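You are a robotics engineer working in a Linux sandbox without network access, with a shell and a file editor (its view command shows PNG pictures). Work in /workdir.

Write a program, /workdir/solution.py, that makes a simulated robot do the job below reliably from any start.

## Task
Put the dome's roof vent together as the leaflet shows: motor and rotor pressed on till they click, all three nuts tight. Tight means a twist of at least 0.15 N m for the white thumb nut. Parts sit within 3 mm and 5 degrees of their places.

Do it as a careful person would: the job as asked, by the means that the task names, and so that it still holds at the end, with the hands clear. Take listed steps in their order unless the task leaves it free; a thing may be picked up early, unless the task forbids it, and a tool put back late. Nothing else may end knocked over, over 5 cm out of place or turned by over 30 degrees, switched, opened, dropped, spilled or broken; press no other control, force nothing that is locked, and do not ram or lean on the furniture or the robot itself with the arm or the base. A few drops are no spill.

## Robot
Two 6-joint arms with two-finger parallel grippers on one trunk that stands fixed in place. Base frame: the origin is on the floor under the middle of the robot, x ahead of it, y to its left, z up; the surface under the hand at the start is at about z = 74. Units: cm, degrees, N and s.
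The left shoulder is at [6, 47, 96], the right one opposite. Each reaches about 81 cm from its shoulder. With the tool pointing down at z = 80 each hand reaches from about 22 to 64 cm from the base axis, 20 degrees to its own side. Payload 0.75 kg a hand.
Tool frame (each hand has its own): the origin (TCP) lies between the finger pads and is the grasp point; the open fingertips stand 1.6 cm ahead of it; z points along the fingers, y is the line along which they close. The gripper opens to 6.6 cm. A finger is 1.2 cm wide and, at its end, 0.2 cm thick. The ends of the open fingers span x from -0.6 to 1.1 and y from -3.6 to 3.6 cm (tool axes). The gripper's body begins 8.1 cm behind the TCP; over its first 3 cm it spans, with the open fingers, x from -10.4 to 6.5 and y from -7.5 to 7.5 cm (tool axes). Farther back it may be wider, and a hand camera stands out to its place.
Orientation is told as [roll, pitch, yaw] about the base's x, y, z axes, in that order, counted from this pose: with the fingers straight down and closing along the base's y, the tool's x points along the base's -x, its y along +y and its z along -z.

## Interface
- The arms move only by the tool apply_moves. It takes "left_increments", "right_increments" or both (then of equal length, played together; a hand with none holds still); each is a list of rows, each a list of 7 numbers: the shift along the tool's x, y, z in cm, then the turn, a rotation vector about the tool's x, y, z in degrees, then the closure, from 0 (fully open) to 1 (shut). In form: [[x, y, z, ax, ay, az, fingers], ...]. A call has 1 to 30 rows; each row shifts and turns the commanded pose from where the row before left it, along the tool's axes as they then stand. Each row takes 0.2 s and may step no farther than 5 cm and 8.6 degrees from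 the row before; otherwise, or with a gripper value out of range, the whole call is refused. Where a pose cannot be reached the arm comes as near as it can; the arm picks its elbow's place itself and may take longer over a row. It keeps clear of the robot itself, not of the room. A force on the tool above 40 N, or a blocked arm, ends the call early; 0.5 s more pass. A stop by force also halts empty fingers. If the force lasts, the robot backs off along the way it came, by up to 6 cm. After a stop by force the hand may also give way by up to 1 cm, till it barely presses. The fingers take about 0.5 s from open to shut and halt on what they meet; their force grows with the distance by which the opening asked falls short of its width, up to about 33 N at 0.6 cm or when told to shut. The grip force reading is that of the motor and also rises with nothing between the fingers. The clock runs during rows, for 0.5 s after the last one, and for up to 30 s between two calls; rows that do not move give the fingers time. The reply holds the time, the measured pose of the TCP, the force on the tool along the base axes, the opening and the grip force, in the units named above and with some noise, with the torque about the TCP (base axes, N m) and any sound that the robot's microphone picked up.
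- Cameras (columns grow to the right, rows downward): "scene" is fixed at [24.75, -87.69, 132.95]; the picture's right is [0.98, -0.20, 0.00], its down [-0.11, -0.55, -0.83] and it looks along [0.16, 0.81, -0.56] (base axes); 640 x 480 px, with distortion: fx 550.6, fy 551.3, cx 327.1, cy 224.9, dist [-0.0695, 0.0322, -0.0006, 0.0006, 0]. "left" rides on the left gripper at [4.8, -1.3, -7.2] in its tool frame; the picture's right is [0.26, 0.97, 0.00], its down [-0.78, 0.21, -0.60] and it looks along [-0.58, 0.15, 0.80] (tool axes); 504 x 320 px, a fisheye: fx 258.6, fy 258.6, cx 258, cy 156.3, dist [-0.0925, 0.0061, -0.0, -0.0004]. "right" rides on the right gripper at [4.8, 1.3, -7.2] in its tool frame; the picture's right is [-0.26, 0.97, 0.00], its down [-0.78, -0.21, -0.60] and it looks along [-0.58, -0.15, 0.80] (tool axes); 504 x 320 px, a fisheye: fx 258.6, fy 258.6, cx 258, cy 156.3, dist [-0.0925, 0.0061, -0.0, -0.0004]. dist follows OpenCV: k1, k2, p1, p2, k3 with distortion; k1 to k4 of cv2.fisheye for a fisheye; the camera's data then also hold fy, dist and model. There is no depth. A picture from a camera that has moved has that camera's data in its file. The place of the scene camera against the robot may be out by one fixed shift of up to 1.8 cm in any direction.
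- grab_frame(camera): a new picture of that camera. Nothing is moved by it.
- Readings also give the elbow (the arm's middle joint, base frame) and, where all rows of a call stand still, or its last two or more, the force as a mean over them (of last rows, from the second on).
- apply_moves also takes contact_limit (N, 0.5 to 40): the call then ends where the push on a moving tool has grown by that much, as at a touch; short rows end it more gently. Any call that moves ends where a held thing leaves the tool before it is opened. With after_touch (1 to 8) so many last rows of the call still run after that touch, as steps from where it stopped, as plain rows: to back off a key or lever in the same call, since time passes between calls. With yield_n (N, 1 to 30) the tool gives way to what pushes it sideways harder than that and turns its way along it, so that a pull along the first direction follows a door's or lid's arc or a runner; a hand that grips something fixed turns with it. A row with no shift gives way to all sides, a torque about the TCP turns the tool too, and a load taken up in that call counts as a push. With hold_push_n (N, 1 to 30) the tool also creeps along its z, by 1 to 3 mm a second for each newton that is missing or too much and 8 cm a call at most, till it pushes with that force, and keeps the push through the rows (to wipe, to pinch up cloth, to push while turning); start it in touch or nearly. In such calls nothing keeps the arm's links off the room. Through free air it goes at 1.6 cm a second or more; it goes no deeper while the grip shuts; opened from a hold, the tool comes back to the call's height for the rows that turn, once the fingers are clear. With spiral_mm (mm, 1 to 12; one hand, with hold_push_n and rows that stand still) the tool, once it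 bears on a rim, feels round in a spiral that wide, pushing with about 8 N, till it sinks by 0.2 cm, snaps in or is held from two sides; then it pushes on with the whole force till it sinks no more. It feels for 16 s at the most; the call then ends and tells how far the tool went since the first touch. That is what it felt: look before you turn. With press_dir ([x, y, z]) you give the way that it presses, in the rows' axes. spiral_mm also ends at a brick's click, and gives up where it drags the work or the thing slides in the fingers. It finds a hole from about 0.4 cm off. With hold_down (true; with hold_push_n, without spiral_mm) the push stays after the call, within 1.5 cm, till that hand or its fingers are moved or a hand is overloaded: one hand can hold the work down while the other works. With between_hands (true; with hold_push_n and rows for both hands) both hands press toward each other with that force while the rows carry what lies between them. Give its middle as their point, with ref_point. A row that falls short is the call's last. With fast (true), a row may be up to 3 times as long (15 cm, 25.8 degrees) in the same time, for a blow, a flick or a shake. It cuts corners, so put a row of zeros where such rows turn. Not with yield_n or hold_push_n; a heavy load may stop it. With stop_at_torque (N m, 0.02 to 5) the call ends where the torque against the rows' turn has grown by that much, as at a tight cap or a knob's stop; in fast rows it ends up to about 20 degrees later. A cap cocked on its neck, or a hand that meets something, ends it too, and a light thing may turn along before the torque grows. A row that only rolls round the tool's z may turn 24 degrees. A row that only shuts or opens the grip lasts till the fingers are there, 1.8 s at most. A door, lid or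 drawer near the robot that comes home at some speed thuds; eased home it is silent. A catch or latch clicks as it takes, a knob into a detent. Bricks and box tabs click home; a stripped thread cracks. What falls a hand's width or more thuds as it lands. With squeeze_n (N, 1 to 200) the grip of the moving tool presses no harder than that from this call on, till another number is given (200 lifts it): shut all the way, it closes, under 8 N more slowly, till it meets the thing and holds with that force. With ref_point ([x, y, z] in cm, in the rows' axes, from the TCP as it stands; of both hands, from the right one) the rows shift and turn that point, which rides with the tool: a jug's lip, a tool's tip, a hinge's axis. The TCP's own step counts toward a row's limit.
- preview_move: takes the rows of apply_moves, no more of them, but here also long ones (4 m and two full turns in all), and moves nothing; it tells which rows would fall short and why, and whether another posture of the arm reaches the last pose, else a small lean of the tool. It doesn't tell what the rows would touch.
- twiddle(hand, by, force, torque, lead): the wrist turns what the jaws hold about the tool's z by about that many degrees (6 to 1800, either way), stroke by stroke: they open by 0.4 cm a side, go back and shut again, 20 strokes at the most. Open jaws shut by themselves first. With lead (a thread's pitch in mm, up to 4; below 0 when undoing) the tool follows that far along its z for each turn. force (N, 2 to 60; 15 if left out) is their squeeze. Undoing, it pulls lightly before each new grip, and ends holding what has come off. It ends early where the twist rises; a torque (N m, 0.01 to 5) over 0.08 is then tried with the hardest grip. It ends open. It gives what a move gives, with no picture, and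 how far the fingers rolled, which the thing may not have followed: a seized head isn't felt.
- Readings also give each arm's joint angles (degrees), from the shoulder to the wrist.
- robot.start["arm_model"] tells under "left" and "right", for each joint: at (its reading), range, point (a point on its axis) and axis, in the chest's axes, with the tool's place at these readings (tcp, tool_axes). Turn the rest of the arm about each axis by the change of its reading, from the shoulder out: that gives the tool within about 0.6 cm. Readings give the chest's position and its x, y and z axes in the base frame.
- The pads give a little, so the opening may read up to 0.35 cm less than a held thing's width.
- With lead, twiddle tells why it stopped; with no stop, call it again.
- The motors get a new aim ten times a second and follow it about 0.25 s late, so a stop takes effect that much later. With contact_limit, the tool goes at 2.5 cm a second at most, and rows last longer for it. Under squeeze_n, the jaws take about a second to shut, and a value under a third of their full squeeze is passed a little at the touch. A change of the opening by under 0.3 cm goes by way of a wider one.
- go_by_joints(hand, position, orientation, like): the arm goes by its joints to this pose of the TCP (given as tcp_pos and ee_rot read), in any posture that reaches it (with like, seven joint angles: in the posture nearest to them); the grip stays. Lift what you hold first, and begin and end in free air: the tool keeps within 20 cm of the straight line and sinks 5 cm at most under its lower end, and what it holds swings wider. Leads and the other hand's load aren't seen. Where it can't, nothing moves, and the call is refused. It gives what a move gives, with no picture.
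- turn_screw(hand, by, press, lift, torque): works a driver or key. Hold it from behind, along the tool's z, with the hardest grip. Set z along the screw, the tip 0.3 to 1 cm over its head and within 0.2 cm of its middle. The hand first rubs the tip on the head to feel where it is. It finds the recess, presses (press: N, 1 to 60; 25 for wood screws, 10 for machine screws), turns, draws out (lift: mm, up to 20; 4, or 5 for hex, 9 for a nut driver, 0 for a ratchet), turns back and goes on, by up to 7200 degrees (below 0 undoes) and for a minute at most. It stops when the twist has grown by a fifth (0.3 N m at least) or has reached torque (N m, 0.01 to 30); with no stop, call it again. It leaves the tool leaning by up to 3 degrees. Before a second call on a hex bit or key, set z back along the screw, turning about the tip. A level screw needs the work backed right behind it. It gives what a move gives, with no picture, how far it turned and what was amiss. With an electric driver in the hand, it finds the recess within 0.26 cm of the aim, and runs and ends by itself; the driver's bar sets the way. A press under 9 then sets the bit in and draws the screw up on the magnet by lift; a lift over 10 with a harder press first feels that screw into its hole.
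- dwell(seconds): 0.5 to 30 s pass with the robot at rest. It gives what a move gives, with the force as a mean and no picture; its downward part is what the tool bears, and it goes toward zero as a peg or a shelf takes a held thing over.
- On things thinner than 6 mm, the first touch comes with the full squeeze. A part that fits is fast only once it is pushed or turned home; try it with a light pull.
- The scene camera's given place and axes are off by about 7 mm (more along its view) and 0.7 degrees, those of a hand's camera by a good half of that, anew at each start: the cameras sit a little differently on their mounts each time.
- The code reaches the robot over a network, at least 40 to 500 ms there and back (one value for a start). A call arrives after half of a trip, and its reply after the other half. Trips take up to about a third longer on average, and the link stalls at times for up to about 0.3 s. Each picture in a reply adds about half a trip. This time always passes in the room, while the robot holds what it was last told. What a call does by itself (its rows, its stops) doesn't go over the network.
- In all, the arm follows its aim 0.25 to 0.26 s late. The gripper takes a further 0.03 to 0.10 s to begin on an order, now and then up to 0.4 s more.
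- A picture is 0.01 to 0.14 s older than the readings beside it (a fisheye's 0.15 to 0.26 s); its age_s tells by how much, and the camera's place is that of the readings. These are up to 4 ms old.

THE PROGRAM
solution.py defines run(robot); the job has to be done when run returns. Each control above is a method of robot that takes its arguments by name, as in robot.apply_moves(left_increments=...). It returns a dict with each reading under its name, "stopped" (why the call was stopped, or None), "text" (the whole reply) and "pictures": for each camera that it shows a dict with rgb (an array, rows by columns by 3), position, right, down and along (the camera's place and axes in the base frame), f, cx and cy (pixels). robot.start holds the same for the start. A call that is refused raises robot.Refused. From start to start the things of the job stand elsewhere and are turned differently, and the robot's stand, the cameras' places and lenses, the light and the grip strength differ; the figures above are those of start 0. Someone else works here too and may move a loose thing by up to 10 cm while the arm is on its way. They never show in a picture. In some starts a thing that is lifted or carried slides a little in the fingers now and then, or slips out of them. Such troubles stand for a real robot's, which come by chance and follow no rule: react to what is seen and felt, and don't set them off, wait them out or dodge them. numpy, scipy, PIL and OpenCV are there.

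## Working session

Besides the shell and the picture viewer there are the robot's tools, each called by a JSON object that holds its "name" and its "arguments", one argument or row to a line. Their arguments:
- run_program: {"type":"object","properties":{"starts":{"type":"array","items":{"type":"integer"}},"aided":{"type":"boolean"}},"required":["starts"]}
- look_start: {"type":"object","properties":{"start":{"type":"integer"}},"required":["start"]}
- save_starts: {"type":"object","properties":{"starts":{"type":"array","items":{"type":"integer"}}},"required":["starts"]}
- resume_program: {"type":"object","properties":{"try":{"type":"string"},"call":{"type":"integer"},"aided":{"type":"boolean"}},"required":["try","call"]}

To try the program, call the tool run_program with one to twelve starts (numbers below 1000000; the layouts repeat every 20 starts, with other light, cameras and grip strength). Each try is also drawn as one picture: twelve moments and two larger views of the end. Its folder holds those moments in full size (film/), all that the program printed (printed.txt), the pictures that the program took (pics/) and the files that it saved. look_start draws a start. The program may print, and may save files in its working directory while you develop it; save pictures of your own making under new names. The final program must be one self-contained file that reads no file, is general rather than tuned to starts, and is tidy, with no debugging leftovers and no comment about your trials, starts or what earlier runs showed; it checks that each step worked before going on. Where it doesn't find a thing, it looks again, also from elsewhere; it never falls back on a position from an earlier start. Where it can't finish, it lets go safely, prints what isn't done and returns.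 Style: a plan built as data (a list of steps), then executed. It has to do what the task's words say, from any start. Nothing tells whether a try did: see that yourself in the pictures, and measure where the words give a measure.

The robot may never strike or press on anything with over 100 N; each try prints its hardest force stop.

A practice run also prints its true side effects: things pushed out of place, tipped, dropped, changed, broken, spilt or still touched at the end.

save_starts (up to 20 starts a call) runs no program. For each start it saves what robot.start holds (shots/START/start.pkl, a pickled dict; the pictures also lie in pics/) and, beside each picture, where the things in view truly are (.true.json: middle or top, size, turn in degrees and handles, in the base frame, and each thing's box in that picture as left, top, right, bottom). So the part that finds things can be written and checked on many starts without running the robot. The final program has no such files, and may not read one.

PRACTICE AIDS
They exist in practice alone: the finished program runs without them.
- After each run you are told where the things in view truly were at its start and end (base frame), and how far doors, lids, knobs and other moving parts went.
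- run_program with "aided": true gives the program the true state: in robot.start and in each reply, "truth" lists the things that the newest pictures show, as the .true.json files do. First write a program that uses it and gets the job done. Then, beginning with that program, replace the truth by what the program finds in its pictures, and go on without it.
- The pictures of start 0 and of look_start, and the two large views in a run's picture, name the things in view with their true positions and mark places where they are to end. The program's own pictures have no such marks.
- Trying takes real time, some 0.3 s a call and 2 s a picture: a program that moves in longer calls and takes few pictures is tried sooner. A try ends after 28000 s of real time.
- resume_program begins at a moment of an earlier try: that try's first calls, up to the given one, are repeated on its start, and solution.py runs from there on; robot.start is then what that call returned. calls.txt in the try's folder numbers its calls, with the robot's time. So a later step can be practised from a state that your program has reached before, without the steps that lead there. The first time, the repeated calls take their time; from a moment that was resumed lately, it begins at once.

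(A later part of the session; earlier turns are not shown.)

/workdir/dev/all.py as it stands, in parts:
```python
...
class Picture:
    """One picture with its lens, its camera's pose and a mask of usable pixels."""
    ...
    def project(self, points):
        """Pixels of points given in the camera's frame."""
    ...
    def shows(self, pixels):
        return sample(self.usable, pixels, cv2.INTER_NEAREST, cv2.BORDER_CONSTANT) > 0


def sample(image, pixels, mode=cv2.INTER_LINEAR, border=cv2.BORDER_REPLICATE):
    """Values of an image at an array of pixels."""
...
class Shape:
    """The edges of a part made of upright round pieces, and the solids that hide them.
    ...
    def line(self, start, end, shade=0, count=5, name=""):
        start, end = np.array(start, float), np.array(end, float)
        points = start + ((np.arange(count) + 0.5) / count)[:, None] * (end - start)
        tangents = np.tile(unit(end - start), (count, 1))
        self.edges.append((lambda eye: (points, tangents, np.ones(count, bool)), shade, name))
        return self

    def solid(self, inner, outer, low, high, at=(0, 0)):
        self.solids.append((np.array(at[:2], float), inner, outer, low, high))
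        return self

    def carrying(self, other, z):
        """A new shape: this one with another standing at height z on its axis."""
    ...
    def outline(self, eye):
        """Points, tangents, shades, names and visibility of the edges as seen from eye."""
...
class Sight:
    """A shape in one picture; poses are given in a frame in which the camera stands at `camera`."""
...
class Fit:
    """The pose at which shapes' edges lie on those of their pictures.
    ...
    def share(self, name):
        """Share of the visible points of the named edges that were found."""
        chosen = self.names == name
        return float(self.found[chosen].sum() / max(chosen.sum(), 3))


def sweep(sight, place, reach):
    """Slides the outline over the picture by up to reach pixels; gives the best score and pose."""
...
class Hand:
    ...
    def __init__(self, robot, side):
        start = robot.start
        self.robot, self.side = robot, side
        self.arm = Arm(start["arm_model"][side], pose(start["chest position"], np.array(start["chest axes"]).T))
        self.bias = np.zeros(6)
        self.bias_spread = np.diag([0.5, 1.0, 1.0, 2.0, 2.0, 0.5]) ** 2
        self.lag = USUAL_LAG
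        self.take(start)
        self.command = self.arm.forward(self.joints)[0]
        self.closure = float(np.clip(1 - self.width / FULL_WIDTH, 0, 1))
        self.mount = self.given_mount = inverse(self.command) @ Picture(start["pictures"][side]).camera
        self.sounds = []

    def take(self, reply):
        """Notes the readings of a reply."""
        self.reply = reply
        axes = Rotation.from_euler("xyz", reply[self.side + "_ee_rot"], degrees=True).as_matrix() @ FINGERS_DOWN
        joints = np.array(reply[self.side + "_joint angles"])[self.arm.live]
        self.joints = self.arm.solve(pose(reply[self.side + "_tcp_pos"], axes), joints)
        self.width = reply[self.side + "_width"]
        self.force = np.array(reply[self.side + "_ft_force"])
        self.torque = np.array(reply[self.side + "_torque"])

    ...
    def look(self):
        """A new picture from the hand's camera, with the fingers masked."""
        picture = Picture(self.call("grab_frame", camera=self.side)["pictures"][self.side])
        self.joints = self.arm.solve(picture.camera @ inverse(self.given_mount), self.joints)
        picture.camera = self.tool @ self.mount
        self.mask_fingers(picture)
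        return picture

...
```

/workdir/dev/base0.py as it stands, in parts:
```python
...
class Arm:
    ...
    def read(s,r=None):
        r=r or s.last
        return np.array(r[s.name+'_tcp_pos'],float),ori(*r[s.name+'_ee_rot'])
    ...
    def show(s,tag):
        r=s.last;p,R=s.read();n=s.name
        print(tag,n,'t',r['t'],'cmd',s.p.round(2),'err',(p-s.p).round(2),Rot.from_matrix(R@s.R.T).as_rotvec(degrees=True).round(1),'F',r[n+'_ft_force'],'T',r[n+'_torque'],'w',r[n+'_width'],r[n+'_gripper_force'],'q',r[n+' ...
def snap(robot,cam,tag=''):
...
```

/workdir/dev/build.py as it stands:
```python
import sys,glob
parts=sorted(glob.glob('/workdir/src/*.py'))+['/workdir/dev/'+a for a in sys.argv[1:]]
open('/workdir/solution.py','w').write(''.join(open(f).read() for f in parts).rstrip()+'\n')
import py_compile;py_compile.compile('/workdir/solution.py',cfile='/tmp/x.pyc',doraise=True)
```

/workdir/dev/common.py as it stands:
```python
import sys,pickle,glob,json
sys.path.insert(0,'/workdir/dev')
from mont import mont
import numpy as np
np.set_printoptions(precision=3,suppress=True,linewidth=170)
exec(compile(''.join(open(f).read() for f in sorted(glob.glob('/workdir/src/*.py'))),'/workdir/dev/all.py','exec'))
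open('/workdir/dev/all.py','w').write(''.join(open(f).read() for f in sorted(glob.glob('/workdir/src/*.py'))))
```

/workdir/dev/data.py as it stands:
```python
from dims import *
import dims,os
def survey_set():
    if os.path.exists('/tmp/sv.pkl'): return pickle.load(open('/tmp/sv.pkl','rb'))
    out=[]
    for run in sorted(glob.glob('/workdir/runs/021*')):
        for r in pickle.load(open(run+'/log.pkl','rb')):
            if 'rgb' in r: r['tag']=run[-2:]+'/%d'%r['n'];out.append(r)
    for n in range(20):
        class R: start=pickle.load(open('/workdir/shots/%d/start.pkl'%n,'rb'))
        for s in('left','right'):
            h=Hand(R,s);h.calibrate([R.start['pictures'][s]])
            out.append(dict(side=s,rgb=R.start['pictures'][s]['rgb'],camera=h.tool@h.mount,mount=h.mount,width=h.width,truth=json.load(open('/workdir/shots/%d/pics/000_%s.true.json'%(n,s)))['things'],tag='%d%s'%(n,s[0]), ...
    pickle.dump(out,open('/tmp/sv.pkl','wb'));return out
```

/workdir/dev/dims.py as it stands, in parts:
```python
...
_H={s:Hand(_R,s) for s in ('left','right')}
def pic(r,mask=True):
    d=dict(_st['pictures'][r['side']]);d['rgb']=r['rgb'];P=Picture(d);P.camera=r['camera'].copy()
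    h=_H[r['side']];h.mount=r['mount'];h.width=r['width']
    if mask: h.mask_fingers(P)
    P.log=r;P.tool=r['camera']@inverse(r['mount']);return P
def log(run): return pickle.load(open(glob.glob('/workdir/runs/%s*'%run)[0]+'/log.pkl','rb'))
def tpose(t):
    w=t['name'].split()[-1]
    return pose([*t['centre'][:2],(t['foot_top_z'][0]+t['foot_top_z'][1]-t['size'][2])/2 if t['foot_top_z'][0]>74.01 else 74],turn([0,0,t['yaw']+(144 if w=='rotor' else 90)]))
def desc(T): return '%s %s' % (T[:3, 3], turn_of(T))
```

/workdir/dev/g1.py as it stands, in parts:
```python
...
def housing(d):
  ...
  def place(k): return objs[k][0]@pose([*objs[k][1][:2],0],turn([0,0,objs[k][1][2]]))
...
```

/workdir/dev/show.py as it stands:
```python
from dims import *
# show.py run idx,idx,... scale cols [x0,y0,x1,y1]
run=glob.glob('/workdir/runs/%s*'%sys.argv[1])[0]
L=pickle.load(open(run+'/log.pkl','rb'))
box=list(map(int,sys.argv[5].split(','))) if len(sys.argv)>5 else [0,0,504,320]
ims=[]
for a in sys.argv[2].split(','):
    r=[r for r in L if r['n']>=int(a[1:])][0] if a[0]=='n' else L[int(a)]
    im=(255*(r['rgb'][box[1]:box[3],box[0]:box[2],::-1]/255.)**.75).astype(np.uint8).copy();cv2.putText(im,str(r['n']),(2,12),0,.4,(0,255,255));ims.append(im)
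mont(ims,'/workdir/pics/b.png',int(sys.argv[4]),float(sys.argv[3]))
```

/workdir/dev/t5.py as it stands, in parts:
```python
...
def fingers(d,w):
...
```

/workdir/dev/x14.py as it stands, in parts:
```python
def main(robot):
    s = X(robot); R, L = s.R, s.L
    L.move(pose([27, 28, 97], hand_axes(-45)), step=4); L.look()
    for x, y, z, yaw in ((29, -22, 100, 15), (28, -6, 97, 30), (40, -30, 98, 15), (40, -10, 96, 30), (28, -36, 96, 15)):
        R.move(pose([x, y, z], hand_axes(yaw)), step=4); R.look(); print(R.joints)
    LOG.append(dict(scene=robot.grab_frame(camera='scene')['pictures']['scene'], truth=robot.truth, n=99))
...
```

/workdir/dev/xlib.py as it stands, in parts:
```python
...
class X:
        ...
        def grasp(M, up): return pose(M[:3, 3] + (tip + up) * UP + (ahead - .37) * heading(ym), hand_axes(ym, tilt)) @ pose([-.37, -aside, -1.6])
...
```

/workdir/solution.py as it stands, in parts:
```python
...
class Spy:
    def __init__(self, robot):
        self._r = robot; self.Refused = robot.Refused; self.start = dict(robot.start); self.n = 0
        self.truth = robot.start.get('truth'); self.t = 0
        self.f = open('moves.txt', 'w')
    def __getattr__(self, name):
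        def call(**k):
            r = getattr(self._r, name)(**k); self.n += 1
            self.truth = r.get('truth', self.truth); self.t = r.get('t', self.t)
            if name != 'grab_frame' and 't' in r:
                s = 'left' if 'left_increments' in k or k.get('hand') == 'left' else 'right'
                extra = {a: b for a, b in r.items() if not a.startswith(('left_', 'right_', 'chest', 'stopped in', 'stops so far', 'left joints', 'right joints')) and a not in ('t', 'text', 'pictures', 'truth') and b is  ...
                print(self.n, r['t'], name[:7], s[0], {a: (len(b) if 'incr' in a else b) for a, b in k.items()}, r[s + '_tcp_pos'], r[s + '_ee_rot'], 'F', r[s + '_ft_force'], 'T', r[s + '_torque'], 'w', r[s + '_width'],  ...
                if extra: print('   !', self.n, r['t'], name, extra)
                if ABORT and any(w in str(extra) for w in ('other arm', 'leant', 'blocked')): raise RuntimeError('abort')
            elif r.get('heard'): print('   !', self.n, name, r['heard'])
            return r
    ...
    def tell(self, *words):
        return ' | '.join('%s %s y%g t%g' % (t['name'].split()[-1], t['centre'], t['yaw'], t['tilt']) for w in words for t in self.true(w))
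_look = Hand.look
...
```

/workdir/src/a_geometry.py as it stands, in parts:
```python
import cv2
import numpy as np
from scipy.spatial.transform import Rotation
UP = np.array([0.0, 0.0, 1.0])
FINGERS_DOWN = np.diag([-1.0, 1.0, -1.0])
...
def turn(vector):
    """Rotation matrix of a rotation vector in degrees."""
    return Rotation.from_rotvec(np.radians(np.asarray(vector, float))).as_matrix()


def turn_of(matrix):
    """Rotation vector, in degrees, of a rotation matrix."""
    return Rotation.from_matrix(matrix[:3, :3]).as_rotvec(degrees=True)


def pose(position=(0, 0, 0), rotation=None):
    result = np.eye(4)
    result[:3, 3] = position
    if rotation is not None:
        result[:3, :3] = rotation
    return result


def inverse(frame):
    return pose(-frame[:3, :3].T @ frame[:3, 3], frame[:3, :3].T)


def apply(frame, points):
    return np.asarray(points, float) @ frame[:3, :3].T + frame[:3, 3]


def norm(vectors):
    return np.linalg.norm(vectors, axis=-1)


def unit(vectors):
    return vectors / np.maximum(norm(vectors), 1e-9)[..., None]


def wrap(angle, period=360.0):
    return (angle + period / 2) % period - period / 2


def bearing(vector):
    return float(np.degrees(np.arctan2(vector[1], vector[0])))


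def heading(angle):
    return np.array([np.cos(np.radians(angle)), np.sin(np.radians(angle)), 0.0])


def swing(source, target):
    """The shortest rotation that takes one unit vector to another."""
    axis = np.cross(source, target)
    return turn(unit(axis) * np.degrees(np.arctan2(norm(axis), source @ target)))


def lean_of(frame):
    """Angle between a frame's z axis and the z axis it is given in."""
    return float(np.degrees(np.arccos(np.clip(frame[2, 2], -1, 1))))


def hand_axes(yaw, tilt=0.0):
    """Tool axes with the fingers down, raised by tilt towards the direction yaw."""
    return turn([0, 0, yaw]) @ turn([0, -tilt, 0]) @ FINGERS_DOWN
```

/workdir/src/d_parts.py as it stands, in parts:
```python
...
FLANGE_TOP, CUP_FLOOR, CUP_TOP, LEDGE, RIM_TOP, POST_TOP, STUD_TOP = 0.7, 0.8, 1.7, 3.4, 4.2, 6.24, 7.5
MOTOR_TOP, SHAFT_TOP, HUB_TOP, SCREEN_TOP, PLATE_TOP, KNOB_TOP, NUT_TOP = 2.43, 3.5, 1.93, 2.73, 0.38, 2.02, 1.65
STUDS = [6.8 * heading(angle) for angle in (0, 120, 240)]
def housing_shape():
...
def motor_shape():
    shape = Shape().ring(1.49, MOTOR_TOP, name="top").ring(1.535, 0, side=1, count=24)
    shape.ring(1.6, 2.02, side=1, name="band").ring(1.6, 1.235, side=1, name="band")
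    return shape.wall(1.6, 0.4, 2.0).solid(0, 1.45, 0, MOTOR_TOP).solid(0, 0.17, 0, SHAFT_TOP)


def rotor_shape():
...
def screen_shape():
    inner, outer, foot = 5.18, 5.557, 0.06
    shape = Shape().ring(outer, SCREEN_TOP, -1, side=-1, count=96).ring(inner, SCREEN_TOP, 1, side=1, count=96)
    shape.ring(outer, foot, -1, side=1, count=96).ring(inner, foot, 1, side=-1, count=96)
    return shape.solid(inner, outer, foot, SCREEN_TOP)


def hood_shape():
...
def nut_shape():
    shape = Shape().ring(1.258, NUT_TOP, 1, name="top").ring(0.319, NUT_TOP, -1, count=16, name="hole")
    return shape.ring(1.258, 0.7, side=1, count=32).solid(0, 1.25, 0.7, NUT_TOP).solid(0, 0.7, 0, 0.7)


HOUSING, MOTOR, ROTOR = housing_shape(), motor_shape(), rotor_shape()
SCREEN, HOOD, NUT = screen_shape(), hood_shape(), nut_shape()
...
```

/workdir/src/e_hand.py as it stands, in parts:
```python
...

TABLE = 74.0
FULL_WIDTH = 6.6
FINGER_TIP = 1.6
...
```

```bash
cd /workdir; python3 - <<'E'
s=open('src/d_parts.py').read()
a=s.index('HOUSING, MOTOR, ROTOR =')
s=s[:a]+'''@dataclass(eq=False)
class Part:
    """A kind of part: its looks, how it is held and where it goes on the housing."""
    name: str
    shape: Shape
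    radius: float
    height: float
    mark: tuple            # the ring by which it is spotted: radius, z, blur, colour weights, sidedness, contrast
    period: float = 0.0    # the turn after which it looks the same, 0 if it is round
    opening: float = 6.6   # of the fingers as they come down on it
    width: float = 0.0     # of the fingers when they hold it
    hold: tuple = (0, 0, 0)  # where the fingertips go: ahead of, left of and above its origin
    most_tilt: float = 0.0  # of the hand that fits it
    entry: float = 0.0     # height at which it first meets what it goes on
    seat: float = 0.0      # height at which it belongs


LIGHT, ORANGE = np.ones(3) / 3, np.array([1.0, 0.0, -1.0])
HOUSING = Part("housing", housing_shape(), 8.2, 8.3, (8.2, 0.7, 0.2, LIGHT, 1, 0.03), 120)
MOTOR = Part("motor", motor_shape(), 1.6, SHAFT_TOP, (1.5, 2.4, 0.12, LIGHT, 2, 0.015),
             opening=5.5, width=3.06, hold=(0.0, 0, 1.3), most_tilt=8, entry=CUP_TOP, seat=CUP_FLOOR)
ROTOR = Part("rotor", rotor_shape(), 4.4, HUB_TOP, (4.2, 0.5, 0.9, ORANGE, 1, 0.15), 72,
             opening=5.0, width=2.24, hold=(0.0, 0, 1.15), most_tilt=8, entry=CUP_FLOOR + SHAFT_TOP, seat=3.3)
SCREEN = Part("screen", screen_shape(), 5.6, SCREEN_TOP, (5.4, 1.4, 0.3, LIGHT, 2, 0.03),
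              opening=3.0, width=0.32, hold=(0.0, -5.37, 1.4), most_tilt=8, entry=RIM_TOP, seat=LEDGE)
HOOD = Part("hood", hood_shape(), 8.2, KNOB_TOP, (5.5, 0.44, 0.3, -ORANGE, 1, 0.05), 120,
            opening=6.6, width=5.25, hold=(0.2, 0, 0.85), most_tilt=38, entry=STUD_TOP, seat=POST_TOP)
NUT = Part("nut", nut_shape(), 1.3, NUT_TOP, (1.26, 1.65, 0.12, LIGHT, 1, 0.03),
           opening=4.5, width=2.33, hold=(-0.25, 0, 0.45), entry=STUD_TOP, seat=POST_TOP + PLATE_TOP)

WITH_MOTOR = HOUSING.shape.carrying(MOTOR.shape, MOTOR.seat)
WITH_ROTOR = HOUSING.shape.carrying(Shape().solid(0, 4.3, 0.2, 0.8).solid(0, 1.2, 0, HUB_TOP), ROTOR.seat)
WITH_SCREEN = WITH_ROTOR.carrying(SCREEN.shape, SCREEN.seat)
WITH_HOOD = WITH_SCREEN.carrying(HOOD.shape, HOOD.seat)


# ---------------------------------------------------------------- finding parts

TABLE = 74.0
CELL = 0.2
BENCH = np.stack(np.meshgrid(np.arange(18, 68, CELL), np.arange(-54, 26, CELL), [TABLE]), -1)[:, :, 0]


def hints(picture, part, lift=0.0, count=6):
    """The spots on the bench, or lift above it, where the picture looks most like the part's ring."""
    radius, z, blur, tint, sidedness, faint = part.mark
    pixels = picture.project(apply(inverse(picture.camera), BENCH + (lift + z) * UP))
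    flat = cv2.GaussianBlur(np.log(sample(picture.smooth, pixels) + 25) @ tint, (0, 0), blur / CELL)
    along_y, along_x = np.gradient(flat * blur / CELL)
    slope = along_x + 1j * along_y
    field = (slope / np.hypot(np.abs(slope), faint)) ** sidedness * picture.shows(pixels)
    steps = CELL * np.arange(-int(1.5 * radius / CELL), int(1.5 * radius / CELL) + 1)
    inward = -steps - 1j * steps[:, None]
    ring = np.exp(-0.5 * ((np.abs(inward) - radius) / (0.08 + 0.025 * radius)) ** 2)
    kernel = ring * np.exp(1j * sidedness * np.angle(inward)) / ring.sum()
    score = sum(cv2.filter2D(half(field), -1, half(kernel), borderType=cv2.BORDER_CONSTANT) for half in (np.real, np.imag))
    spots = []
    while len(spots) < count and score.max() > 0.25:
        spots.append(BENCH[np.unravel_index(score.argmax(), score.shape)])
        score[norm(BENCH - spots[-1]) < max(2.0, 0.5 * radius)] = 0
    return [spot + lift * UP for spot in spots]


def track(sight, guess, spread, reach):
    """The best fit within reach pixels of a guess."""
    starts = [guess, sweep(sight, guess, reach)[1]] if reach else [guess]
    return max((Fit([sight], start, spread, expected=guess) for start in starts), key=lambda fit: fit.score)


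def recognise(sight, spot, period):
    """The best fit of a roughly upright shape near a spot, whichever way it is turned."""
    _, centred = sweep(sight, pose(spot), 12)
    turned = [centred @ pose(rotation=turn([0, 0, yaw])) for yaw in np.arange(-period / 2, period / 2, 5)] or [centred]
    starts = sorted((sweep(sight, place, 4) for place in turned), key=lambda found: -found[0])[:8]
    spread = [2, 2, 0.4, 2, 2, 10 if period else 0.1]
    return max((Fit([sight], start, spread) for _, start in starts), key=lambda fit: fit.score)


'''
open('src/d_parts.py','w').write(s)
s=open('src/e_hand.py').read()
s=s.replace('TABLE = 74.0\n','')
open('src/e_hand.py','w').write(s)
s=open('src/a_geometry.py').read()
s=s.replace('import cv2\n','from dataclasses import dataclass\n\nimport cv2\n',1)
open('src/a_geometry.py','w').write(s)
E
cd dev; cat > t12.py <<'E'
from data import *
import time
D=survey_set()
for part in [globals()[a] for a in sys.argv[1:]]:
    good=[];bad=[];t0=time.time()
    for r in D:
        P=pic(r);c=P.camera[:3,3];S=Sight(P,part.shape)
        for spot in hints(P,part,count=6 if part.radius<2 else 3):
            f=recognise(S,spot,part.period)
            full=part.shape.outline(apply(inverse(f.place),c))[-1].sum();vis=f.count/max(full,1)
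            near=min(r['truth'],key=lambda t:norm(unit(f.place[:3,3]-c)-unit(tpose(t)[:3,3]-c)));g=tpose(near);d=norm(unit(f.place[:3,3]-c)-unit(g[:3,3]-c))
            rec=(round(f.score,2),r['tag'],round(float(vis),1),int(norm(c-f.place[:3,3])),round(float(f.place[2,3]-74),1),round(f.share('hole'),1))
            if vis<.6: continue
            if part.name in near['name'] and d<.11: good.append(rec+(int(wrap(bearing(f.place[:3,0])-bearing(g[:3,0]),part.period or 1)),))
            else: bad.append(rec+(near['name'][-5:] if d<.11 else f.place[:2,3].round().tolist(),))
    print(part.name,len(good),np.percentile([a[0] for a in good],[0,10,50,90]),round(time.time()-t0));print(' low',sorted(good)[:8]);print(' yaw',[a for a in good if abs(a[-1])>8]);print(' bad',sorted(bad)[::-1][:8])
E
export OMP_NUM_THREADS=1 OPENBLAS_NUM_THREADS=1; python3 t12.py HOUSING SCREEN NUT > /tmp/a.txt & python3 t12.py HOOD ROTOR MOTOR; wait; cat /tmp/a.txt
```

```text
Traceback (most recent call last):
  File "/workdir/dev/t12.py", line 11, in <module>
    near=min(r['truth'],key=lambda t:norm(unit(f.place[:3,3]-c)-unit(tpose(t)[:3,3]-c)));g=tpose(near);d=norm(unit(f.place[:3,3]-c)-unit(g[:3,3]-c))
  File "/workdir/dev/t12.py", line 11, in <lambda>
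    near=min(r['truth'],key=lambda t:norm(unit(f.place[:3,3]-c)-unit(tpose(t)[:3,3]-c)));g=tpose(near);d=norm(unit(f.place[:3,3]-c)-unit(g[:3,3]-c))
                                                                     ~~~~~^^^
  File "/workdir/dev/dims.py", line 46, in tpose
    return pose([*t['centre'][:2],(t['foot_top_z'][0]+t['foot_top_z'][1]-t['size'][2])/2 if t['foot_top_z'][0]>74.01 else 74],turn([0,0,t['yaw']+(144 if w=='rotor' else 90)]))
                                                                                            ~^^^^^^^^^^^^^^
KeyError: 'foot_top_z'
Traceback (most recent call last):
  File "/workdir/dev/t12.py", line 11, in <module>
    near=min(r['truth'],key=lambda t:norm(unit(f.place[:3,3]-c)-unit(tpose(t)[:3,3]-c)));g=tpose(near);d=norm(unit(f.place[:3,3]-c)-unit(g[:3,3]-c))
  File "/workdir/dev/t12.py", line 11, in <lambda>
    near=min(r['truth'],key=lambda t:norm(unit(f.place[:3,3]-c)-unit(tpose(t)[:3,3]-c)));g=tpose(near);d=norm(unit(f.place[:3,3]-c)-unit(g[:3,3]-c))
                                                                     ~~~~~^^^
  File "/workdir/dev/dims.py", line 46, in tpose
    return pose([*t['centre'][:2],(t['foot_top_z'][0]+t['foot_top_z'][1]-t['size'][2])/2 if t['foot_top_z'][0]>74.01 else 74],turn([0,0,t['yaw']+(144 if w=='rotor' else 90)]))
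                                                                                            ~^^^^^^^^^^^^^^
KeyError: 'foot_top_z'
```

```bash
cd /workdir/dev; sed -i "s/near=min(r\['truth'\],/near=min([t for t in r['truth'] if 'foot_top_z' in t],/" t12.py
export OMP_NUM_THREADS=1 OPENBLAS_NUM_THREADS=1; python3 t12.py HOUSING SCREEN NUT > /tmp/a.txt & python3 t12.py HOOD ROTOR MOTOR; wait; cat /tmp/a.txt
```

```text
hood 71 [0.2  0.25 0.87 0.93] 23
 low [(0.2, '15l', 1.0, 32, 0.9, 0.5, -4), (0.21, '22/2', 1.0, 58, -2.4, 0.2, 33), (0.21, '8r', 1.0, 52, -0.1, 0.3, 48), (0.22, '10l', 1.0, 52, -0.6, 0.3, -1), (0.22, '22/10', 0.7, 40, -0.3, 0.4, 26), (0.22, '22/6', 1.0, 44, -0.3, 0.4, 43), (0.24, '31/6', 1.0, 48, -0.9, 0.4, 50), (0.25, '13r', 0.8, 50, -0.7, 0.2, 36)]
 yaw [(0.21, '22/2', 1.0, 58, -2.4, 0.2, 33), (0.22, '22/6', 1.0, 44, -0.3, 0.4, 43), (0.22, '22/10', 0.7, 40, -0.3, 0.4, 26), (0.24, '31/6', 1.0, 48, -0.9, 0.4, 50), (0.28, '3r', 1.0, 59, -0.8, 0.3, 33), (0.21, '8r', 1.0, 52, -0.1, 0.3, 48), (0.29, '12r', 1.0, 63, -0.0, 0.3, 17), (0.25, '13r', 0.8, 50, -0.7, 0.2, 36), (0.29, '14r', 1.0, 48, -2.1, 0.2, -48), (0.28, '15r', 1.0, 62, -0.8, 0.5, 59)]
 bad [(0.31, '2l', 0.9, 54, 2.1, 0.6, [48.0, -36.0]), (0.28, '34/10', 0.9, 44, -0.9, 0.6, [29.0, 20.0]), (0.28, '28/8', 0.7, 46, 0.1, 0.4, [43.0, 3.0]), (0.27, '26/6', 1.0, 48, -0.7, 0.4, [56.0, 12.0]), (0.27, '26/10', 0.9, 44, -0.8, 0.6, [28.0, 21.0]), (0.26, '34/6', 1.0, 53, -1.1, 0.4, [61.0, 12.0]), (0.26, '34/4', 0.6, 46, 0.1, 0.6, 'b nut'), (0.26, '28/6', 1.0, 52, -1.2, 0.4, [60.0, 13.0])]
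rotor 123 [0.22 0.84 0.91 0.94] 13
 low [(0.22, '7r', 0.9, 30, -0.1, 0.0, 35), (0.24, '18r', 1.0, 35, 0.2, 0.0, -11), (0.3, '0r', 0.8, 38, -0.2, 0.0, -7), (0.41, '13r', 0.6, 35, 0.1, 0.0, 13), (0.69, '28/6', 1.0, 40, -0.4, 0.0, 4), (0.69, '6l', 0.8, 40, 0.9, 0.0, -3), (0.76, '4l', 1.0, 52, 0.7, 0.0, -1), (0.8, '2l', 1.0, 51, 0.8, 0.0, 0)]
 yaw [(0.22, '7r', 0.9, 30, -0.1, 0.0, 35), (0.41, '13r', 0.6, 35, 0.1, 0.0, 13), (0.24, '18r', 1.0, 35, 0.2, 0.0, -11)]
 bad [(0.63, '25/10', 0.8, 55, -0.6, 0.0, [53.0, -54.0]), (0.62, '26/10', 1.0, 55, -0.7, 0.0, [58.0, -53.0]), (0.61, '10r', 0.9, 60, -0.9, 0.0, ' hood'), (0.56, '34/2', 1.0, 64, 3.1, 0.0, [69.0, -5.0]), (0.56, '26/8', 0.7, 57, -1.5, 0.0, [45.0, 16.0]), (0.55, '34/10', 0.9, 41, 0.3, 0.0, [25.0, 15.0]), (0.55, '26/2', 1.0, 60, 0.5, 0.0, [64.0, -1.0]), (0.55, '15r', 1.0, 67, -2.3, 0.0, ' hood')]
motor 26 [0.63  0.655 0.735 0.895] 8
 low [(0.63, '17l', 1.0, 48, -0.1, 0.0, 0), (0.65, '28/6', 1.0, 33, -0.1, 0.0, 0), (0.65, '8l', 1.0, 42, 0.1, 0.0, 0), (0.66, '26/4', 1.0, 34, -0.5, 0.0, 0), (0.69, '31/6', 1.0, 33, 0.2, 0.0, 0), (0.69, '34/6', 1.0, 32, -0.5, 0.0, 0), (0.7, '25/4', 1.0, 34, -0.4, 0.0, 0), (0.71, '6l', 1.0, 35, -0.6, 0.0, 0)]
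 yaw []
 bad [(0.74, '4r', 0.8, 55, 0.4, 0.0, ' hood'), (0.73, '34/2', 1.0, 85, 3.9, 0.0, [63.0, -40.0]), (0.71, '34/2', 1.0, 90, 4.3, 0.0, [65.0, -44.0]), (0.69, '10r', 1.0, 51, 1.5, 0.0, ' hood'), (0.68, '25/6', 1.0, 52, 0.1, 0.0, 'creen'), (0.68, '1r', 1.0, 51, 0.3, 0.0, [68.0, -50.0]), (0.68, '15r', 1.0, 57, 0.4, 0.0, ' hood'), (0.66, '7r', 1.0, 31, -0.2, 0.0, 'rotor')]
housing 33 [0.57  0.606 0.81  0.87 ] 33
 low [(0.57, '26/2', 1.0, 57, -2.0, 0.0, 0), (0.59, '22/2', 0.9, 59, -1.1, 0.0, -1), (0.6, '22/2', 0.9, 58, -0.5, 0.0, -1), (0.6, '31/2', 0.9, 58, -0.7, 0.0, 0), (0.63, '25/2', 1.0, 59, 1.2, 0.0, 0), (0.69, '31/4', 0.9, 41, -0.0, 0.0, 0), (0.7, '28/2', 0.8, 57, -0.5, 0.0, -3), (0.74, '11r', 0.8, 43, 0.3, 0.0, 0)]
 yaw []
 bad [(0.48, '10r', 0.7, 54, -0.0, 0.0, ' hood'), (0.47, '3r', 0.8, 58, -0.4, 0.0, ' hood'), (0.46, '3r', 0.8, 59, -1.1, 0.0, ' hood'), (0.45, '7r', 0.7, 47, 0.7, 0.0, ' hood'), (0.43, '8r', 0.6, 48, -0.3, 0.0, ' hood'), (0.41, '15r', 0.8, 58, 0.4, 0.0, ' hood'), (0.41, '14r', 0.8, 44, 0.2, 0.0, ' hood'), (0.41, '12r', 1.0, 59, -0.2, 0.0, ' hood')]
screen 85 [0.56 0.71 0.79 0.85] 5
 low [(0.56, '34/10', 1.0, 45, -2.5, 0.0, 0), (0.61, '8r', 1.0, 35, 0.0, 0.0, 0), (0.64, '2r', 1.0, 43, -0.8, 0.0, 0), (0.68, '10r', 1.0, 39, -0.3, 0.0, 0), (0.69, '14r', 1.0, 34, -0.1, 0.0, 0), (0.69, '31/8', 0.9, 35, -0.5, 0.0, 0), (0.7, '22/10', 1.0, 39, -0.9, 0.0, 0), (0.7, '25/8', 0.9, 35, 0.2, 0.0, 0)]
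 yaw []
 bad [(0.56, '25/2', 1.0, 52, -2.9, 0.0, ' hood'), (0.5, '28/4', 1.0, 44, -0.8, 0.0, 'using'), (0.49, '3r', 0.9, 58, -0.3, 0.0, ' hood'), (0.48, '12l', 1.0, 37, -2.0, 0.0, ' hood'), (0.47, '3r', 0.9, 58, -0.0, 0.0, ' hood'), (0.45, '6r', 0.8, 41, 0.9, 0.0, 'using'), (0.45, '11r', 0.8, 44, 0.8, 0.0, 'using'), (0.44, '17r', 1.0, 56, 0.2, 0.0, ' hood')]
nut 132 [0.61 0.83 0.88 0.94] 7
 low [(0.61, '28/12', 0.6, 53, 0.1, 0.1, 0), (0.79, '28/10', 0.7, 31, -0.1, 0.8, 0), (0.8, '31/12', 1.0, 48, 0.2, 1.0, 0), (0.81, '28/8', 0.9, 41, -0.2, 0.9, 0), (0.81, '28/8', 1.0, 48, 0.2, 0.9, 0), (0.81, '31/6', 1.0, 33, -0.1, 0.9, 0), (0.81, '34/10', 1.0, 31, -0.3, 1.0, 0), (0.81, '34/10', 1.0, 33, -0.5, 1.0, 0)]
 yaw []
 bad [(0.76, '26/6', 1.0, 53, -0.0, 0.5, 'creen'), (0.74, '16l', 1.0, 50, -0.1, 0.3, 'creen'), (0.71, '28/6', 1.0, 59, 0.1, 0.2, [61.0, -42.0]), (0.71, '18l', 1.0, 44, -0.1, 0.1, 'rotor'), (0.69, '34/6', 1.0, 58, -0.0, 0.1, 'creen'), (0.68, '28/10', 1.0, 48, 0.1, 0.3, [59.0, -43.0]), (0.68, '28/10', 1.0, 48, -0.0, 0.2, [59.0, -43.0]), (0.66, '15l', 1.0, 42, -0.0, 0.0, 'rotor')]
```

```bash
cd /workdir; cp -r src dev/src_v1; python3 - <<'E'
s=open('src/d_parts.py').read()
s+='''def tinge(sight, place, radius, z):
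    """The colour, as logarithms, on the near side of a ring about an upright part."""
    to_camera = inverse(sight.camera) @ place
    towards = bearing(inverse(to_camera)[:3, 3])
    points = [radius * heading(towards + angle) + z * UP for angle in range(-50, 51, 10)]
    return np.median(np.log(sample(sight.picture.smooth, sight.picture.project(apply(to_camera, points))) + 25), 0)


def convincing(sight, part, fit):
    """Whether a fit shows the part itself and not something like it."""
    eye = apply(inverse(fit.place), sight.camera[:3, 3])
    if fit.score < part.least or norm(eye) > 52 or fit.count < 0.5 * sight.shape.outline(eye)[-1].sum():
        return False
    if part is MOTOR:
        return (tinge(sight, fit.place, 1.6, 1.63) - tinge(sight, fit.place, 2.8, 0)) @ ORANGE < -0.12
    if part is ROTOR:
        return (tinge(sight, fit.place, 0.7, HUB_TOP) - tinge(sight, fit.place, 5.5, 0)) @ ORANGE > 0.15
    return part is not NUT or fit.share("hole") > 0.6


def sightings(picture, part, shape=None, near=(), lift=0.0):
    """Fits of all parts of a kind that stand upright in a picture, the clearest first."""
    sight, found = Sight(picture, shape or part.shape), []
    fits = [recognise(sight, spot, part.period) for spot in [*near, *hints(picture, part, lift, 7 if part.radius < 2 else 3)]]
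    for fit in sorted(fits, key=lambda fit: -fit.score):
        if convincing(sight, part, fit) and all(apart(fit.place, other.place) > 2 for other in found):
            found.append(fit)
    return found if part is NUT else found[:1]


'''
s=s.replace('''    period: float = 0.0 ''','''    least: float           # the lowest score of a fit that counts as seeing it
    period: float = 0.0 ''')
s=s.replace('LIGHT, 1, 0.03), 120)','LIGHT, 1, 0.03), 0.56, 120)').replace('LIGHT, 2, 0.015),','LIGHT, 2, 0.015), 0.55,').replace('1, 0.15), 72','1, 0.15), 0.6, 72').replace('LIGHT, 2, 0.03),','LIGHT, 2, 0.03), 0.58,').replace('1, 0.05), 120','1, 0.05), 0.55, 120').replace('0.12, LIGHT, 1, 0.03),','0.12, LIGHT, 1, 0.03), 0.72,')
open('src/d_parts.py','w').write(s)
s=open('src/a_geometry.py').read()
s=s.replace('''def hand_axes(''','''def apart(frame, other):
    """Distance between two frames as seen from above."""
    return float(norm(frame[:2, 3] - other[:2, 3]))


def gap(target, frame):
    """Shift (cm) and turn (degrees) from a frame to a target, along the base's axes."""
    return np.concatenate([target[:3, 3] - frame[:3, 3], turn_of(target[:3, :3] @ frame[:3, :3].T)])


def shifted(frame, shift, spin=(0, 0, 0)):
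    """The frame moved along, and turned about, the base's axes."""
    return pose(frame[:3, 3] + shift, turn(spin) @ frame[:3, :3])


def between(frame, target, step, angle):
    """Poses on the straight way to a target, at most step cm and angle degrees apart."""
    way = gap(target, frame)
    count = int(max(norm(way[:3]) / step, norm(way[3:]) / angle)) + 1
    return [shifted(frame, *np.split(way * index / count, 2)) for index in range(1, count + 1)]


def upright(frame):
    """The frame turned by the least angle that makes its z axis point up."""
    return pose(frame[:3, 3], swing(frame[:3, 2], UP) @ frame[:3, :3])


def hand_axes(''')
open('src/a_geometry.py','w').write(s)
E
cat > src/e_hand.py <<'E'
# ---------------------------------------------------------------- the hands

FULL_WIDTH = 6.6
FINGER_TIP = 1.6
PAD_MIDDLE = 0.37
WRIST_LENGTH = 20.0
ARM_REACH = 58.0
STIFFNESS = 15.0  # N for each cm by which the tool is told to go below what it rests on
USUAL_LAG = np.array([[-0.2, -1.7, -0.45, -0.3, -0.35, -0.3], [0.2, 0.2, 0.55, 0.3, 0.3, 0.3]])
FINGER_HULLS = [  # x, distance outward from the pad, z
    [(-0.12, 0, 1.6), (0.86, 0, 1.6), (0.86, 0.22, 1.6), (-1.3, 0.32, -1.7), (1.51, 0.32, -1.7), (1.51, 1.65, -1.7)],
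    [(-1.3, 0.32, -1.7), (1.51, 0.32, -1.7), (1.51, 1.65, -1.7), (-2.3, 0.6, -4.4), (2.05, 0.6, -4.4), (2.05, 2.8, -4.4)],
    [(-2.3, 0.6, -4.4), (2.5, 0.65, -4.4), (2.52, 2.8, -4.25), (3.0, 0.7, -5.3), (3.0, 2.9, -5.3),
     (-2.9, 0.6, -7.0), (2.0, 0.6, -7.5), (2.0, 4.0, -7.0), (-2.9, 4.0, -7.0)],
]
GRIPPER_BODY = [(x, y, -8.1) for x in (-10.4, -6, 6.5) for y in (-2.5, 2.5)] + [(x, y, -8.1) for x in (-3, 3) for y in (-7.5, 7.5)]


class Trouble(Exception):
    """Something did not go as it should have."""


def fingers_shape(width):
    shape = Shape()
    for side in (1, -1):
        back_root, back_tip, tip_back, tip_front, front_tip, front_root = (
            (x, side * (width / 2 + y), z) for x, y, z in (
                (-2.2, 0.57, -4.17), (-0.18, 0.012, 1.43), (0.1, 0, FINGER_TIP), (0.7, 0, FINGER_TIP),
                (0.89, 0.29, 1.43), (1.505, 1.64, -1.67)))
        shape.line(back_root, back_tip, side, 16).line(tip_back, tip_front, side, 6).line(front_tip, front_root, side, 16)
    return shape


def finger_hulls(width):
    """The corners, in the tool's frame, of the convex pieces of both fingers."""
    return [(np.array(hull) + [0, width / 2, 0]) * [1, side, 1] for hull in FINGER_HULLS for side in (1, -1)]


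class Arm:
    """The kinematics of one arm."""

    def __init__(self, model, chest):
        self.live = [index for index, (low, high) in enumerate(model["range"]) if high > low]
        self.rest = np.array(model["at"])[self.live]
        self.points = apply(chest, np.array(model["point"])[self.live])
        self.axes = unit(np.array(model["axis"])[self.live] @ chest[:3, :3].T)
        self.home = chest @ pose(model["tcp"], Rotation.from_matrix(np.array(model["tool_axes"]).T).as_matrix())
        self.shoulder = self.points[1]

    def forward(self, joints):
        """The tool's pose and its change per degree of each joint."""
        frame, axes, points = np.eye(4), [], []
        rotations = Rotation.from_rotvec(self.axes * np.radians(joints - self.rest)[:, None]).as_matrix()
        for axis, point, rotation in zip(self.axes, self.points, rotations):
            axes.append(frame[:3, :3] @ axis)
            points.append(apply(frame, point))
            frame = frame @ pose(point - rotation @ point, rotation)
        frame = frame @ self.home
        return frame, np.hstack([np.radians(np.cross(axes, frame[:3, 3] - np.array(points))), axes]).T

    def solve(self, target, joints):
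        for _ in range(60):
            frame, jacobian = self.forward(joints)
            step = np.linalg.solve(jacobian.T @ jacobian + 1e-5 * np.eye(6), jacobian.T @ gap(target, frame))
            joints = joints + step * min(1, 10 / max(np.abs(step).max(), 1e-9))
            if np.abs(step).max() < 1e-3:
                break
        return joints


class Hand:
    """One arm with its gripper and camera.

    Its joints truly stand at their readings plus `bias`, and friction leaves each behind its
    command by `lag[0]` when it turns one way and by `lag[1]` the other way. Both are learnt on the go.
    `load` is the part in its fingers and `grasp` the pose of that part in the tool's frame.
    """

    def __init__(self, robot, side):
        start = robot.start
        self.robot, self.side = robot, side
        self.arm = Arm(start["arm_model"][side], pose(start["chest position"], np.array(start["chest axes"]).T))
        self.bias, self.bias_spread = np.zeros(6), np.diag([0.5, 1.0, 1.0, 2.0, 2.0, 0.5]) ** 2
        self.lag = USUAL_LAG
        self.load, self.grasp, self.clicks = None, np.eye(4), 0
        self.read(start)
        self.command = self.arm.forward(self.joints)[0]
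        self.opening = self.width
        picture = Picture(start["pictures"][side])
        self.mount = self.given_mount = inverse(self.command) @ picture.camera
        self.calibrated = self.calibrate(picture)

    def read(self, reply):
        """Notes the readings of a reply."""
        axes = Rotation.from_euler("xyz", reply[self.side + "_ee_rot"], degrees=True).as_matrix() @ FINGERS_DOWN
        joints = np.array(reply[self.side + "_joint angles"])[self.arm.live]
        self.joints = self.arm.solve(pose(reply[self.side + "_tcp_pos"], axes), joints)
        self.width = reply[self.side + "_width"]
        self.force = np.array(reply[self.side + "_ft_force"])
        self.twist = -float(np.array(reply[self.side + "_torque"]) @ axes[:, 2])

    @property
    def tool(self):
        return self.arm.forward(self.joints + self.bias)[0]

    def facing(self, place):
        """The direction in which the arm points when it reaches for a place."""
        return bearing(place[:3, 3] - self.arm.shoulder)

    def reaches(self, tool):
        """Whether the arm gets to a pose and to a little above it."""
        wrist = apply(tool, [0, 0, -WRIST_LENGTH]) - self.arm.shoulder
        return 16 < norm(wrist) < ARM_REACH and norm(wrist + 6 * UP) < ARM_REACH

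    def bulk(self, width):
        """Points, in the tool's frame, that bound the gripper and its load from below."""
        points = [GRIPPER_BODY, *finger_hulls(width)]
        if self.load:
            points.append(apply(self.grasp, [self.load.radius * heading(angle) for angle in range(0, 360, 20)]))
        return np.concatenate(points)

    # seeing

    def look(self):
        """A new picture from the hand's camera, with the fingers masked."""
        picture = Picture(self.call("grab_frame", camera=self.side)["pictures"][self.side])
        self.joints = self.arm.solve(picture.camera @ inverse(self.given_mount), self.joints)
        if not self.calibrated and not self.load:
            self.calibrated = self.calibrate(picture)
        picture.camera = self.tool @ self.mount
        self.mask_fingers(picture)
        return picture

    def mask_fingers(self, picture):
        mask = np.zeros_like(picture.usable)
        for corners in finger_hulls(self.width):
            points = corners + np.linspace(0, 1, 5)[:, None, None, None] * (corners[:, None] - corners)
            pixels = picture.project(apply(inverse(self.mount), points.reshape(-1, 3)))
            cv2.fillConvexPoly(mask, cv2.convexHull(np.round(pixels).astype(np.int32)), 1)
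        picture.usable[cv2.dilate(mask, np.ones((7, 7), np.uint8)) > 0] = 0

    def calibrate(self, picture):
        """Finds how the camera sits on its mount from the outlines of the empty fingers."""
        sight = Sight(picture, fingers_shape(self.width), self.mount)
        starts = [sweep(sight, pose(depth * self.mount[:3, 2]), 24) for depth in np.arange(-1.2, 1.3, 0.3)]
        fits = [Fit([sight], start, [0.4, 0.4, 0.4, 0.3, 0.3, 0.3], expected=np.eye(4))
                for _, start in sorted(starts, key=lambda found: -found[0])[:3]]
        best = max(fits, key=lambda fit: fit.score)
        if best.score > 0.75:
            self.mount = inverse(best.place) @ self.mount
        return best.score > 0.75

    def level(self, place):
        """Corrects the bias so that a thing seen at place stands flat on the table; gives its new pose."""
        tool, jacobian = self.arm.forward(self.joints + self.bias)
        jacobian[:3] += np.radians(np.cross(jacobian[3:].T, place[:3, 3] - tool[:3, 3])).T
        miss = np.append(TABLE - place[2, 3], gap(upright(place), place)[3:5])
        slopes, spread = jacobian[2:5], self.bias_spread + np.diag([0, 0.1, 0.15, 0.4, 0.4, 0]) ** 2
        gain = spread @ slopes.T @ np.linalg.inv(slopes @ spread @ slopes.T + np.diag([0.1, 0.3, 0.3]) ** 2)
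        self.bias, self.bias_spread = self.bias + gain @ miss, spread - gain @ slopes @ spread
        return self.tool @ inverse(tool) @ place

    # moving

    def call(self, control, **arguments):
        """Runs one of the robot's controls and notes what it read and heard."""
        reply = getattr(self.robot, control)(**arguments)
        heard = str(reply.get("heard"))
        self.clicks += ("snap" in heard or "click" in heard) - ("pop" in heard)
        if self.side + "_tcp_pos" in reply:
            self.read(reply)
        return reply

    def play(self, steps, **options):
        """Plays steps of the tool as rows; gives the reason if they were cut short."""
        closure = float(np.clip(1 - self.opening / FULL_WIDTH, 0, 1))
        rows = [np.round([*step[:3, 3], *turn_of(step), closure], 5).tolist() for step in steps]
        for first in range(0, len(rows), 30):
            reply = self.call("apply_moves", **{self.side + "_increments": rows[first:first + 30]}, **options)
            reason = reply["stopped"] or next((key for key in reply if "out of reach" in key), None)
            if reason:
                self.command = self.arm.forward(self.joints)[0]
                return reason
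        return None

    def send(self, commands, **options):
        """Takes the commanded pose through a list of poses."""
        steps = [inverse(before) @ after for before, after in zip([self.command] + commands, commands)]
        self.command = commands[-1]
        reason = self.play(steps, **options)
        if self.load and (self.width < 0.4 * self.load.width or "left the tool" in str(reason)):
            lost, self.load = self.load, None
            raise Trouble(f"the {lost.name} left the fingers")
        if reason:
            raise Trouble(f"the {self.side} hand was stopped ({reason})")

    def follow(self, path, free=True):
        """Takes the joints along a path, commanding each ahead of its friction."""
        commands = [self.command]
        for before, after in zip([self.joints] + path, path):
            forward = np.clip((after - before) * len(path) / 0.1 + 0.5, 0, 1)
            command = self.arm.forward(after + self.lag[0] + forward * (self.lag[1] - self.lag[0]))[0]
            commands += between(commands[-1], command, 4.8, 8.4)
        self.send(commands[1:])
        if free:
            short = np.clip(path[-1] - self.joints, -1, 1)
            learnt = self.lag + short * (0.1 + 0.2 * np.array([1 - forward, forward]))
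            self.lag = np.sort(np.clip(learnt, USUAL_LAG - 1.5, USUAL_LAG + 1.5), 0)

    def move(self, *targets, step=3.5, free=True):
        """Goes in straight lines through the targets, at step cm a row."""
        frames, path = [self.tool], [self.joints]
        for target in targets:
            frames += between(frames[-1], target, step, 7.5)
        for frame in frames[1:]:
            path.append(self.arm.solve(frame, path[-1] + self.bias) - self.bias)
        self.follow(path[1:], free)

    def trim(self, target, rise=0.0, free=True):
        """Takes up a small sideways miss with the wrist, which sticks less, while the arm only rises or sinks."""
        joints = self.arm.solve(shifted(self.tool, rise * UP), self.joints + self.bias)
        tool, jacobian = self.arm.forward(joints)
        slopes, miss = jacobian[[0, 1, 5], 3:] * [[1], [1], [0.1]], gap(target, tool)[[0, 1, 5]] * [1, 1, 0.1]
        wrist = np.append(np.zeros(3), np.linalg.solve(slopes.T @ slopes + 0.002 * np.eye(3), slopes.T @ miss))
        self.follow(list(np.linspace(self.joints, joints - self.bias, int(abs(rise) / 0.2) + 2)[1:] + wrist), free)

    def settle(self, target, within=0.06, height=0.15, tries=6):
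        """Goes to a pose, and again until the readings agree with it."""
        for _ in range(tries):
            miss = gap(target, self.tool)
            if abs(miss[2]) > height or norm(miss[:2]) > max(0.3, within) or norm(miss[3:]) > 1.2:
                self.move(target, step=1.5)
            elif norm(miss[:2]) > within:
                self.trim(target)
            else:
                return

    def bear(self, force):
        """Pushes down by about so many newtons more than now."""
        self.send(between(self.command, shifted(self.command, -force / STIFFNESS * UP), 0.25, 8))

    def roll(self, angle, rate=23.5, **options):
        """Rolls the tool about the axis of its load, or its own; tells whether it got all the way."""
        count = int(abs(angle) / rate) + 1
        pivot = np.append(self.grasp[:2, 3], 0) if self.load else np.zeros(3)
        self.command = self.command @ pose(pivot, turn([0, 0, angle])) @ pose(-pivot)
        return not self.play([pose(rotation=turn([0, 0, angle / count]))] * count, ref_point=pivot.tolist(), **options)

    def grip(self, width):
        """Opens or shuts the fingers to a width."""
        self.opening, self.load = width, None
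        self.send([self.command])


E
cat > src/f_job.py <<'E'
# ---------------------------------------------------------------- the job

VIEWS = {  # where each hand looks over the bench from: x, y, height above it, yaw
    "right": [(29, -22, 26, 15), (28, -6, 23, 30), (28, -36, 22, 15), (40, -30, 24, 15), (40, -10, 22, 30),
              (26, -14, 16, 40), (32, -1, 18, 60), (36, -22, 16, -10)],
    "left": [(28, 8, 24, -15), (40, 12, 20, -20)],
}
RESTS = {"right": (30, -36, 24, 20), "left": (27, 28, 23, -45)}
THREAD_PITCH, THREAD_TURNS, STROKE = 0.1, 6, 330
TIGHT = 0.34  # N m as read: twice what is asked, and the wrist's own friction


def station(x, y, height, yaw):
    return pose([x, y, TABLE + height], hand_axes(yaw))


def pinch(part, place, yaw, tilt):
    """The tool's pose for gripping a part that stands at place."""
    lean = swing(UP, place[:3, 2]) if lean_of(place) > 5 else np.eye(3)
    fingertips = pose(turn([0, 0, yaw]) @ part.hold, hand_axes(yaw, tilt))
    return pose(place[:3, 3], lean) @ fingertips @ pose([-PAD_MIDDLE, 0, -FINGER_TIP])


class Job:
    """What is known of the bench, and the moves that put the vent together on it.

    `vent` is the shape of what has been built and `site` its pose; `loose` lists the parts that
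    lie about, each with its pose, and `spots` all places where one has been seen lying.
    """

    def __init__(self, robot):
        self.right, self.left = Hand(robot, "right"), Hand(robot, "left")
        self.vent, self.site, self.site_from_left = HOUSING.shape, None, None
        self.wanted, self.loose, self.spots = [HOOD, SCREEN, ROTOR, MOTOR, NUT], [], []
        self.turned = {}

    # getting about

    def crowding(self, points, margin, but=None):
        """How deep points lie under the tops of the things that stand within margin of them."""
        depth = 0.0
        for part, place in self.loose + [(HOUSING, self.site)] * (self.site is not None):
            near = norm(points[:, :2] - place[:2, 3]) < part.radius + margin
            if near.any() and (but is None or apart(place, but) > part.radius):
                depth = max(depth, place[2, 3] + part.height + margin - points[near, 2].min())
        return depth

    def travel(self, hand, target):
        """Takes a hand to a pose, over whatever stands on the way."""
        path, bulk = [hand.tool] + between(hand.tool, target, 2.8, 7), hand.bulk(max(hand.width, hand.opening))
        lacks = [max(self.crowding(points, 2.0), TABLE + 4.5 - points[:, 2].min()) for points in (apply(tool, bulk) for tool in path)]
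        order = np.arange(len(path))
        lifts = np.max(lacks - 2.0 * np.abs(order - order[:, None]), 1)
        hand.move(*[shifted(tool, lift * UP) for tool, lift in zip(path, lifts)], target)

    def rest(self, hand):
        if apart(hand.tool, station(*RESTS[hand.side])) > 3:
            self.travel(hand, station(*RESTS[hand.side]))

    def make_room_for(self, hand):
        self.rest(self.left if hand is self.right else self.right)

    # looking for things

    def views(self, hands):
        """Pictures of the bench from one place after another."""
        for hand in hands:
            self.make_room_for(hand)
            if not hand.load:
                hand.opening = FULL_WIDTH
            for view in VIEWS[hand.side]:
                self.travel(hand, station(*view))
                yield hand.look()

    def notice(self, picture, parts, near=()):
        """Notes where a picture shows loose parts; gives their poses."""
        places = []
        for part in parts:
            for fit in sightings(picture, part, near=near):
                if self.site is None or apart(fit.place, self.site) > HOUSING.radius:
                    self.forget(part, fit.place)
                    self.loose.append((part, upright(fit.place)))
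                    places.append(upright(fit.place))
        self.spots += [place for place in places if all(apart(place, spot) > 2 for spot in self.spots)]
        return places

    def forget(self, part, place):
        self.loose = [(kind, where) for kind, where in self.loose
                      if kind is not part or (part is NUT and apart(where, place) > 2.5)]

    def find_vent(self):
        """Finds the housing, with what is on it, and looks at it from close above."""
        if self.site is not None and self.overlook():
            return
        topped = HOOD not in self.wanted
        for picture in self.views([self.right]):
            spots = [spot - HOOD.seat * UP for spot in hints(picture, HOOD, HOOD.seat, 2)] if topped else []
            for fit in sightings(picture, HOUSING, self.vent, spots):
                self.site = self.as_before(upright(fit.place))
                if self.overlook():
                    return
        raise Trouble("the housing was not found")

    def as_before(self, site):
        """A pose of the housing, turned by thirds so that each stud keeps its number."""
        change = 0 if self.site is None else bearing(site[:3, 0]) - bearing(self.site[:3, 0])
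        return site @ pose(rotation=turn([0, 0, wrap(change, 120) - change]))

    def overlook(self):
        """Measures the vent from above and levels the right hand on it; tells whether it was there."""
        hand = self.right
        self.make_room_for(hand)
        yaw = hand.facing(self.site)
        above = (pose(self.site[:3, 3] + 16 * UP - back * heading(yaw), hand_axes(yaw)) for back in range(4, 30))
        self.travel(hand, next(filter(hand.reaches, above)))
        sight = Sight(hand.look(), self.vent)
        fit = track(sight, self.site, [2, 2, 1, 3, 3, 4], 40)
        if fit.score > HOUSING.least:
            self.site = hand.level(Fit([sight], fit.place, [2, 2, 1, 3, 3, 4]).place)
        return fit.score > HOUSING.least

    def seek(self, part):
        """Where a part of this kind lies."""
        def known():
            return [place for kind, place in self.loose if kind is part]
        if not known():
            for picture in self.views([self.right, self.left]):
                self.notice(picture, self.wanted)
                if known():
                    break
            else:
                raise Trouble(f"no {part.name} was found")
        return min(known(), key=lambda place: norm(place[:3, 3] - self.right.arm.shoulder))

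    def survey(self):
        self.find_vent()
        for picture in self.views([self.right]):
            self.notice(picture, self.wanted)
            if len(self.loose) >= len(self.wanted) + len(STUDS) - 1:
                break

    # picking up and putting down

    def approach(self, hand, part, place):
        """The cost, yaw and tilt of a hand's best way to grip a part."""
        bulk, ways = hand.bulk(part.opening), [(np.inf, 0, 0)]
        for aside in range(-75, 76, 15):
            yaw = hand.facing(place) + aside
            for tilt in range(0, 50, 2):
                tool = pinch(part, place, yaw, tilt)
                if hand.reaches(tool):
                    crowding = sum(min(self.crowding(apply(tool, bulk), margin, place), 1) for margin in (-0.8, 0, 0.6))
                    ways.append((tilt + 0.05 * abs(aside) + 10 * crowding, yaw, tilt))
                    break
        return min(ways)

    def fetch(self, part):
        """Gets a part into the right hand; one that lies too far off is first put nearer."""
        while not self.right.load:
            place = self.seek(part)
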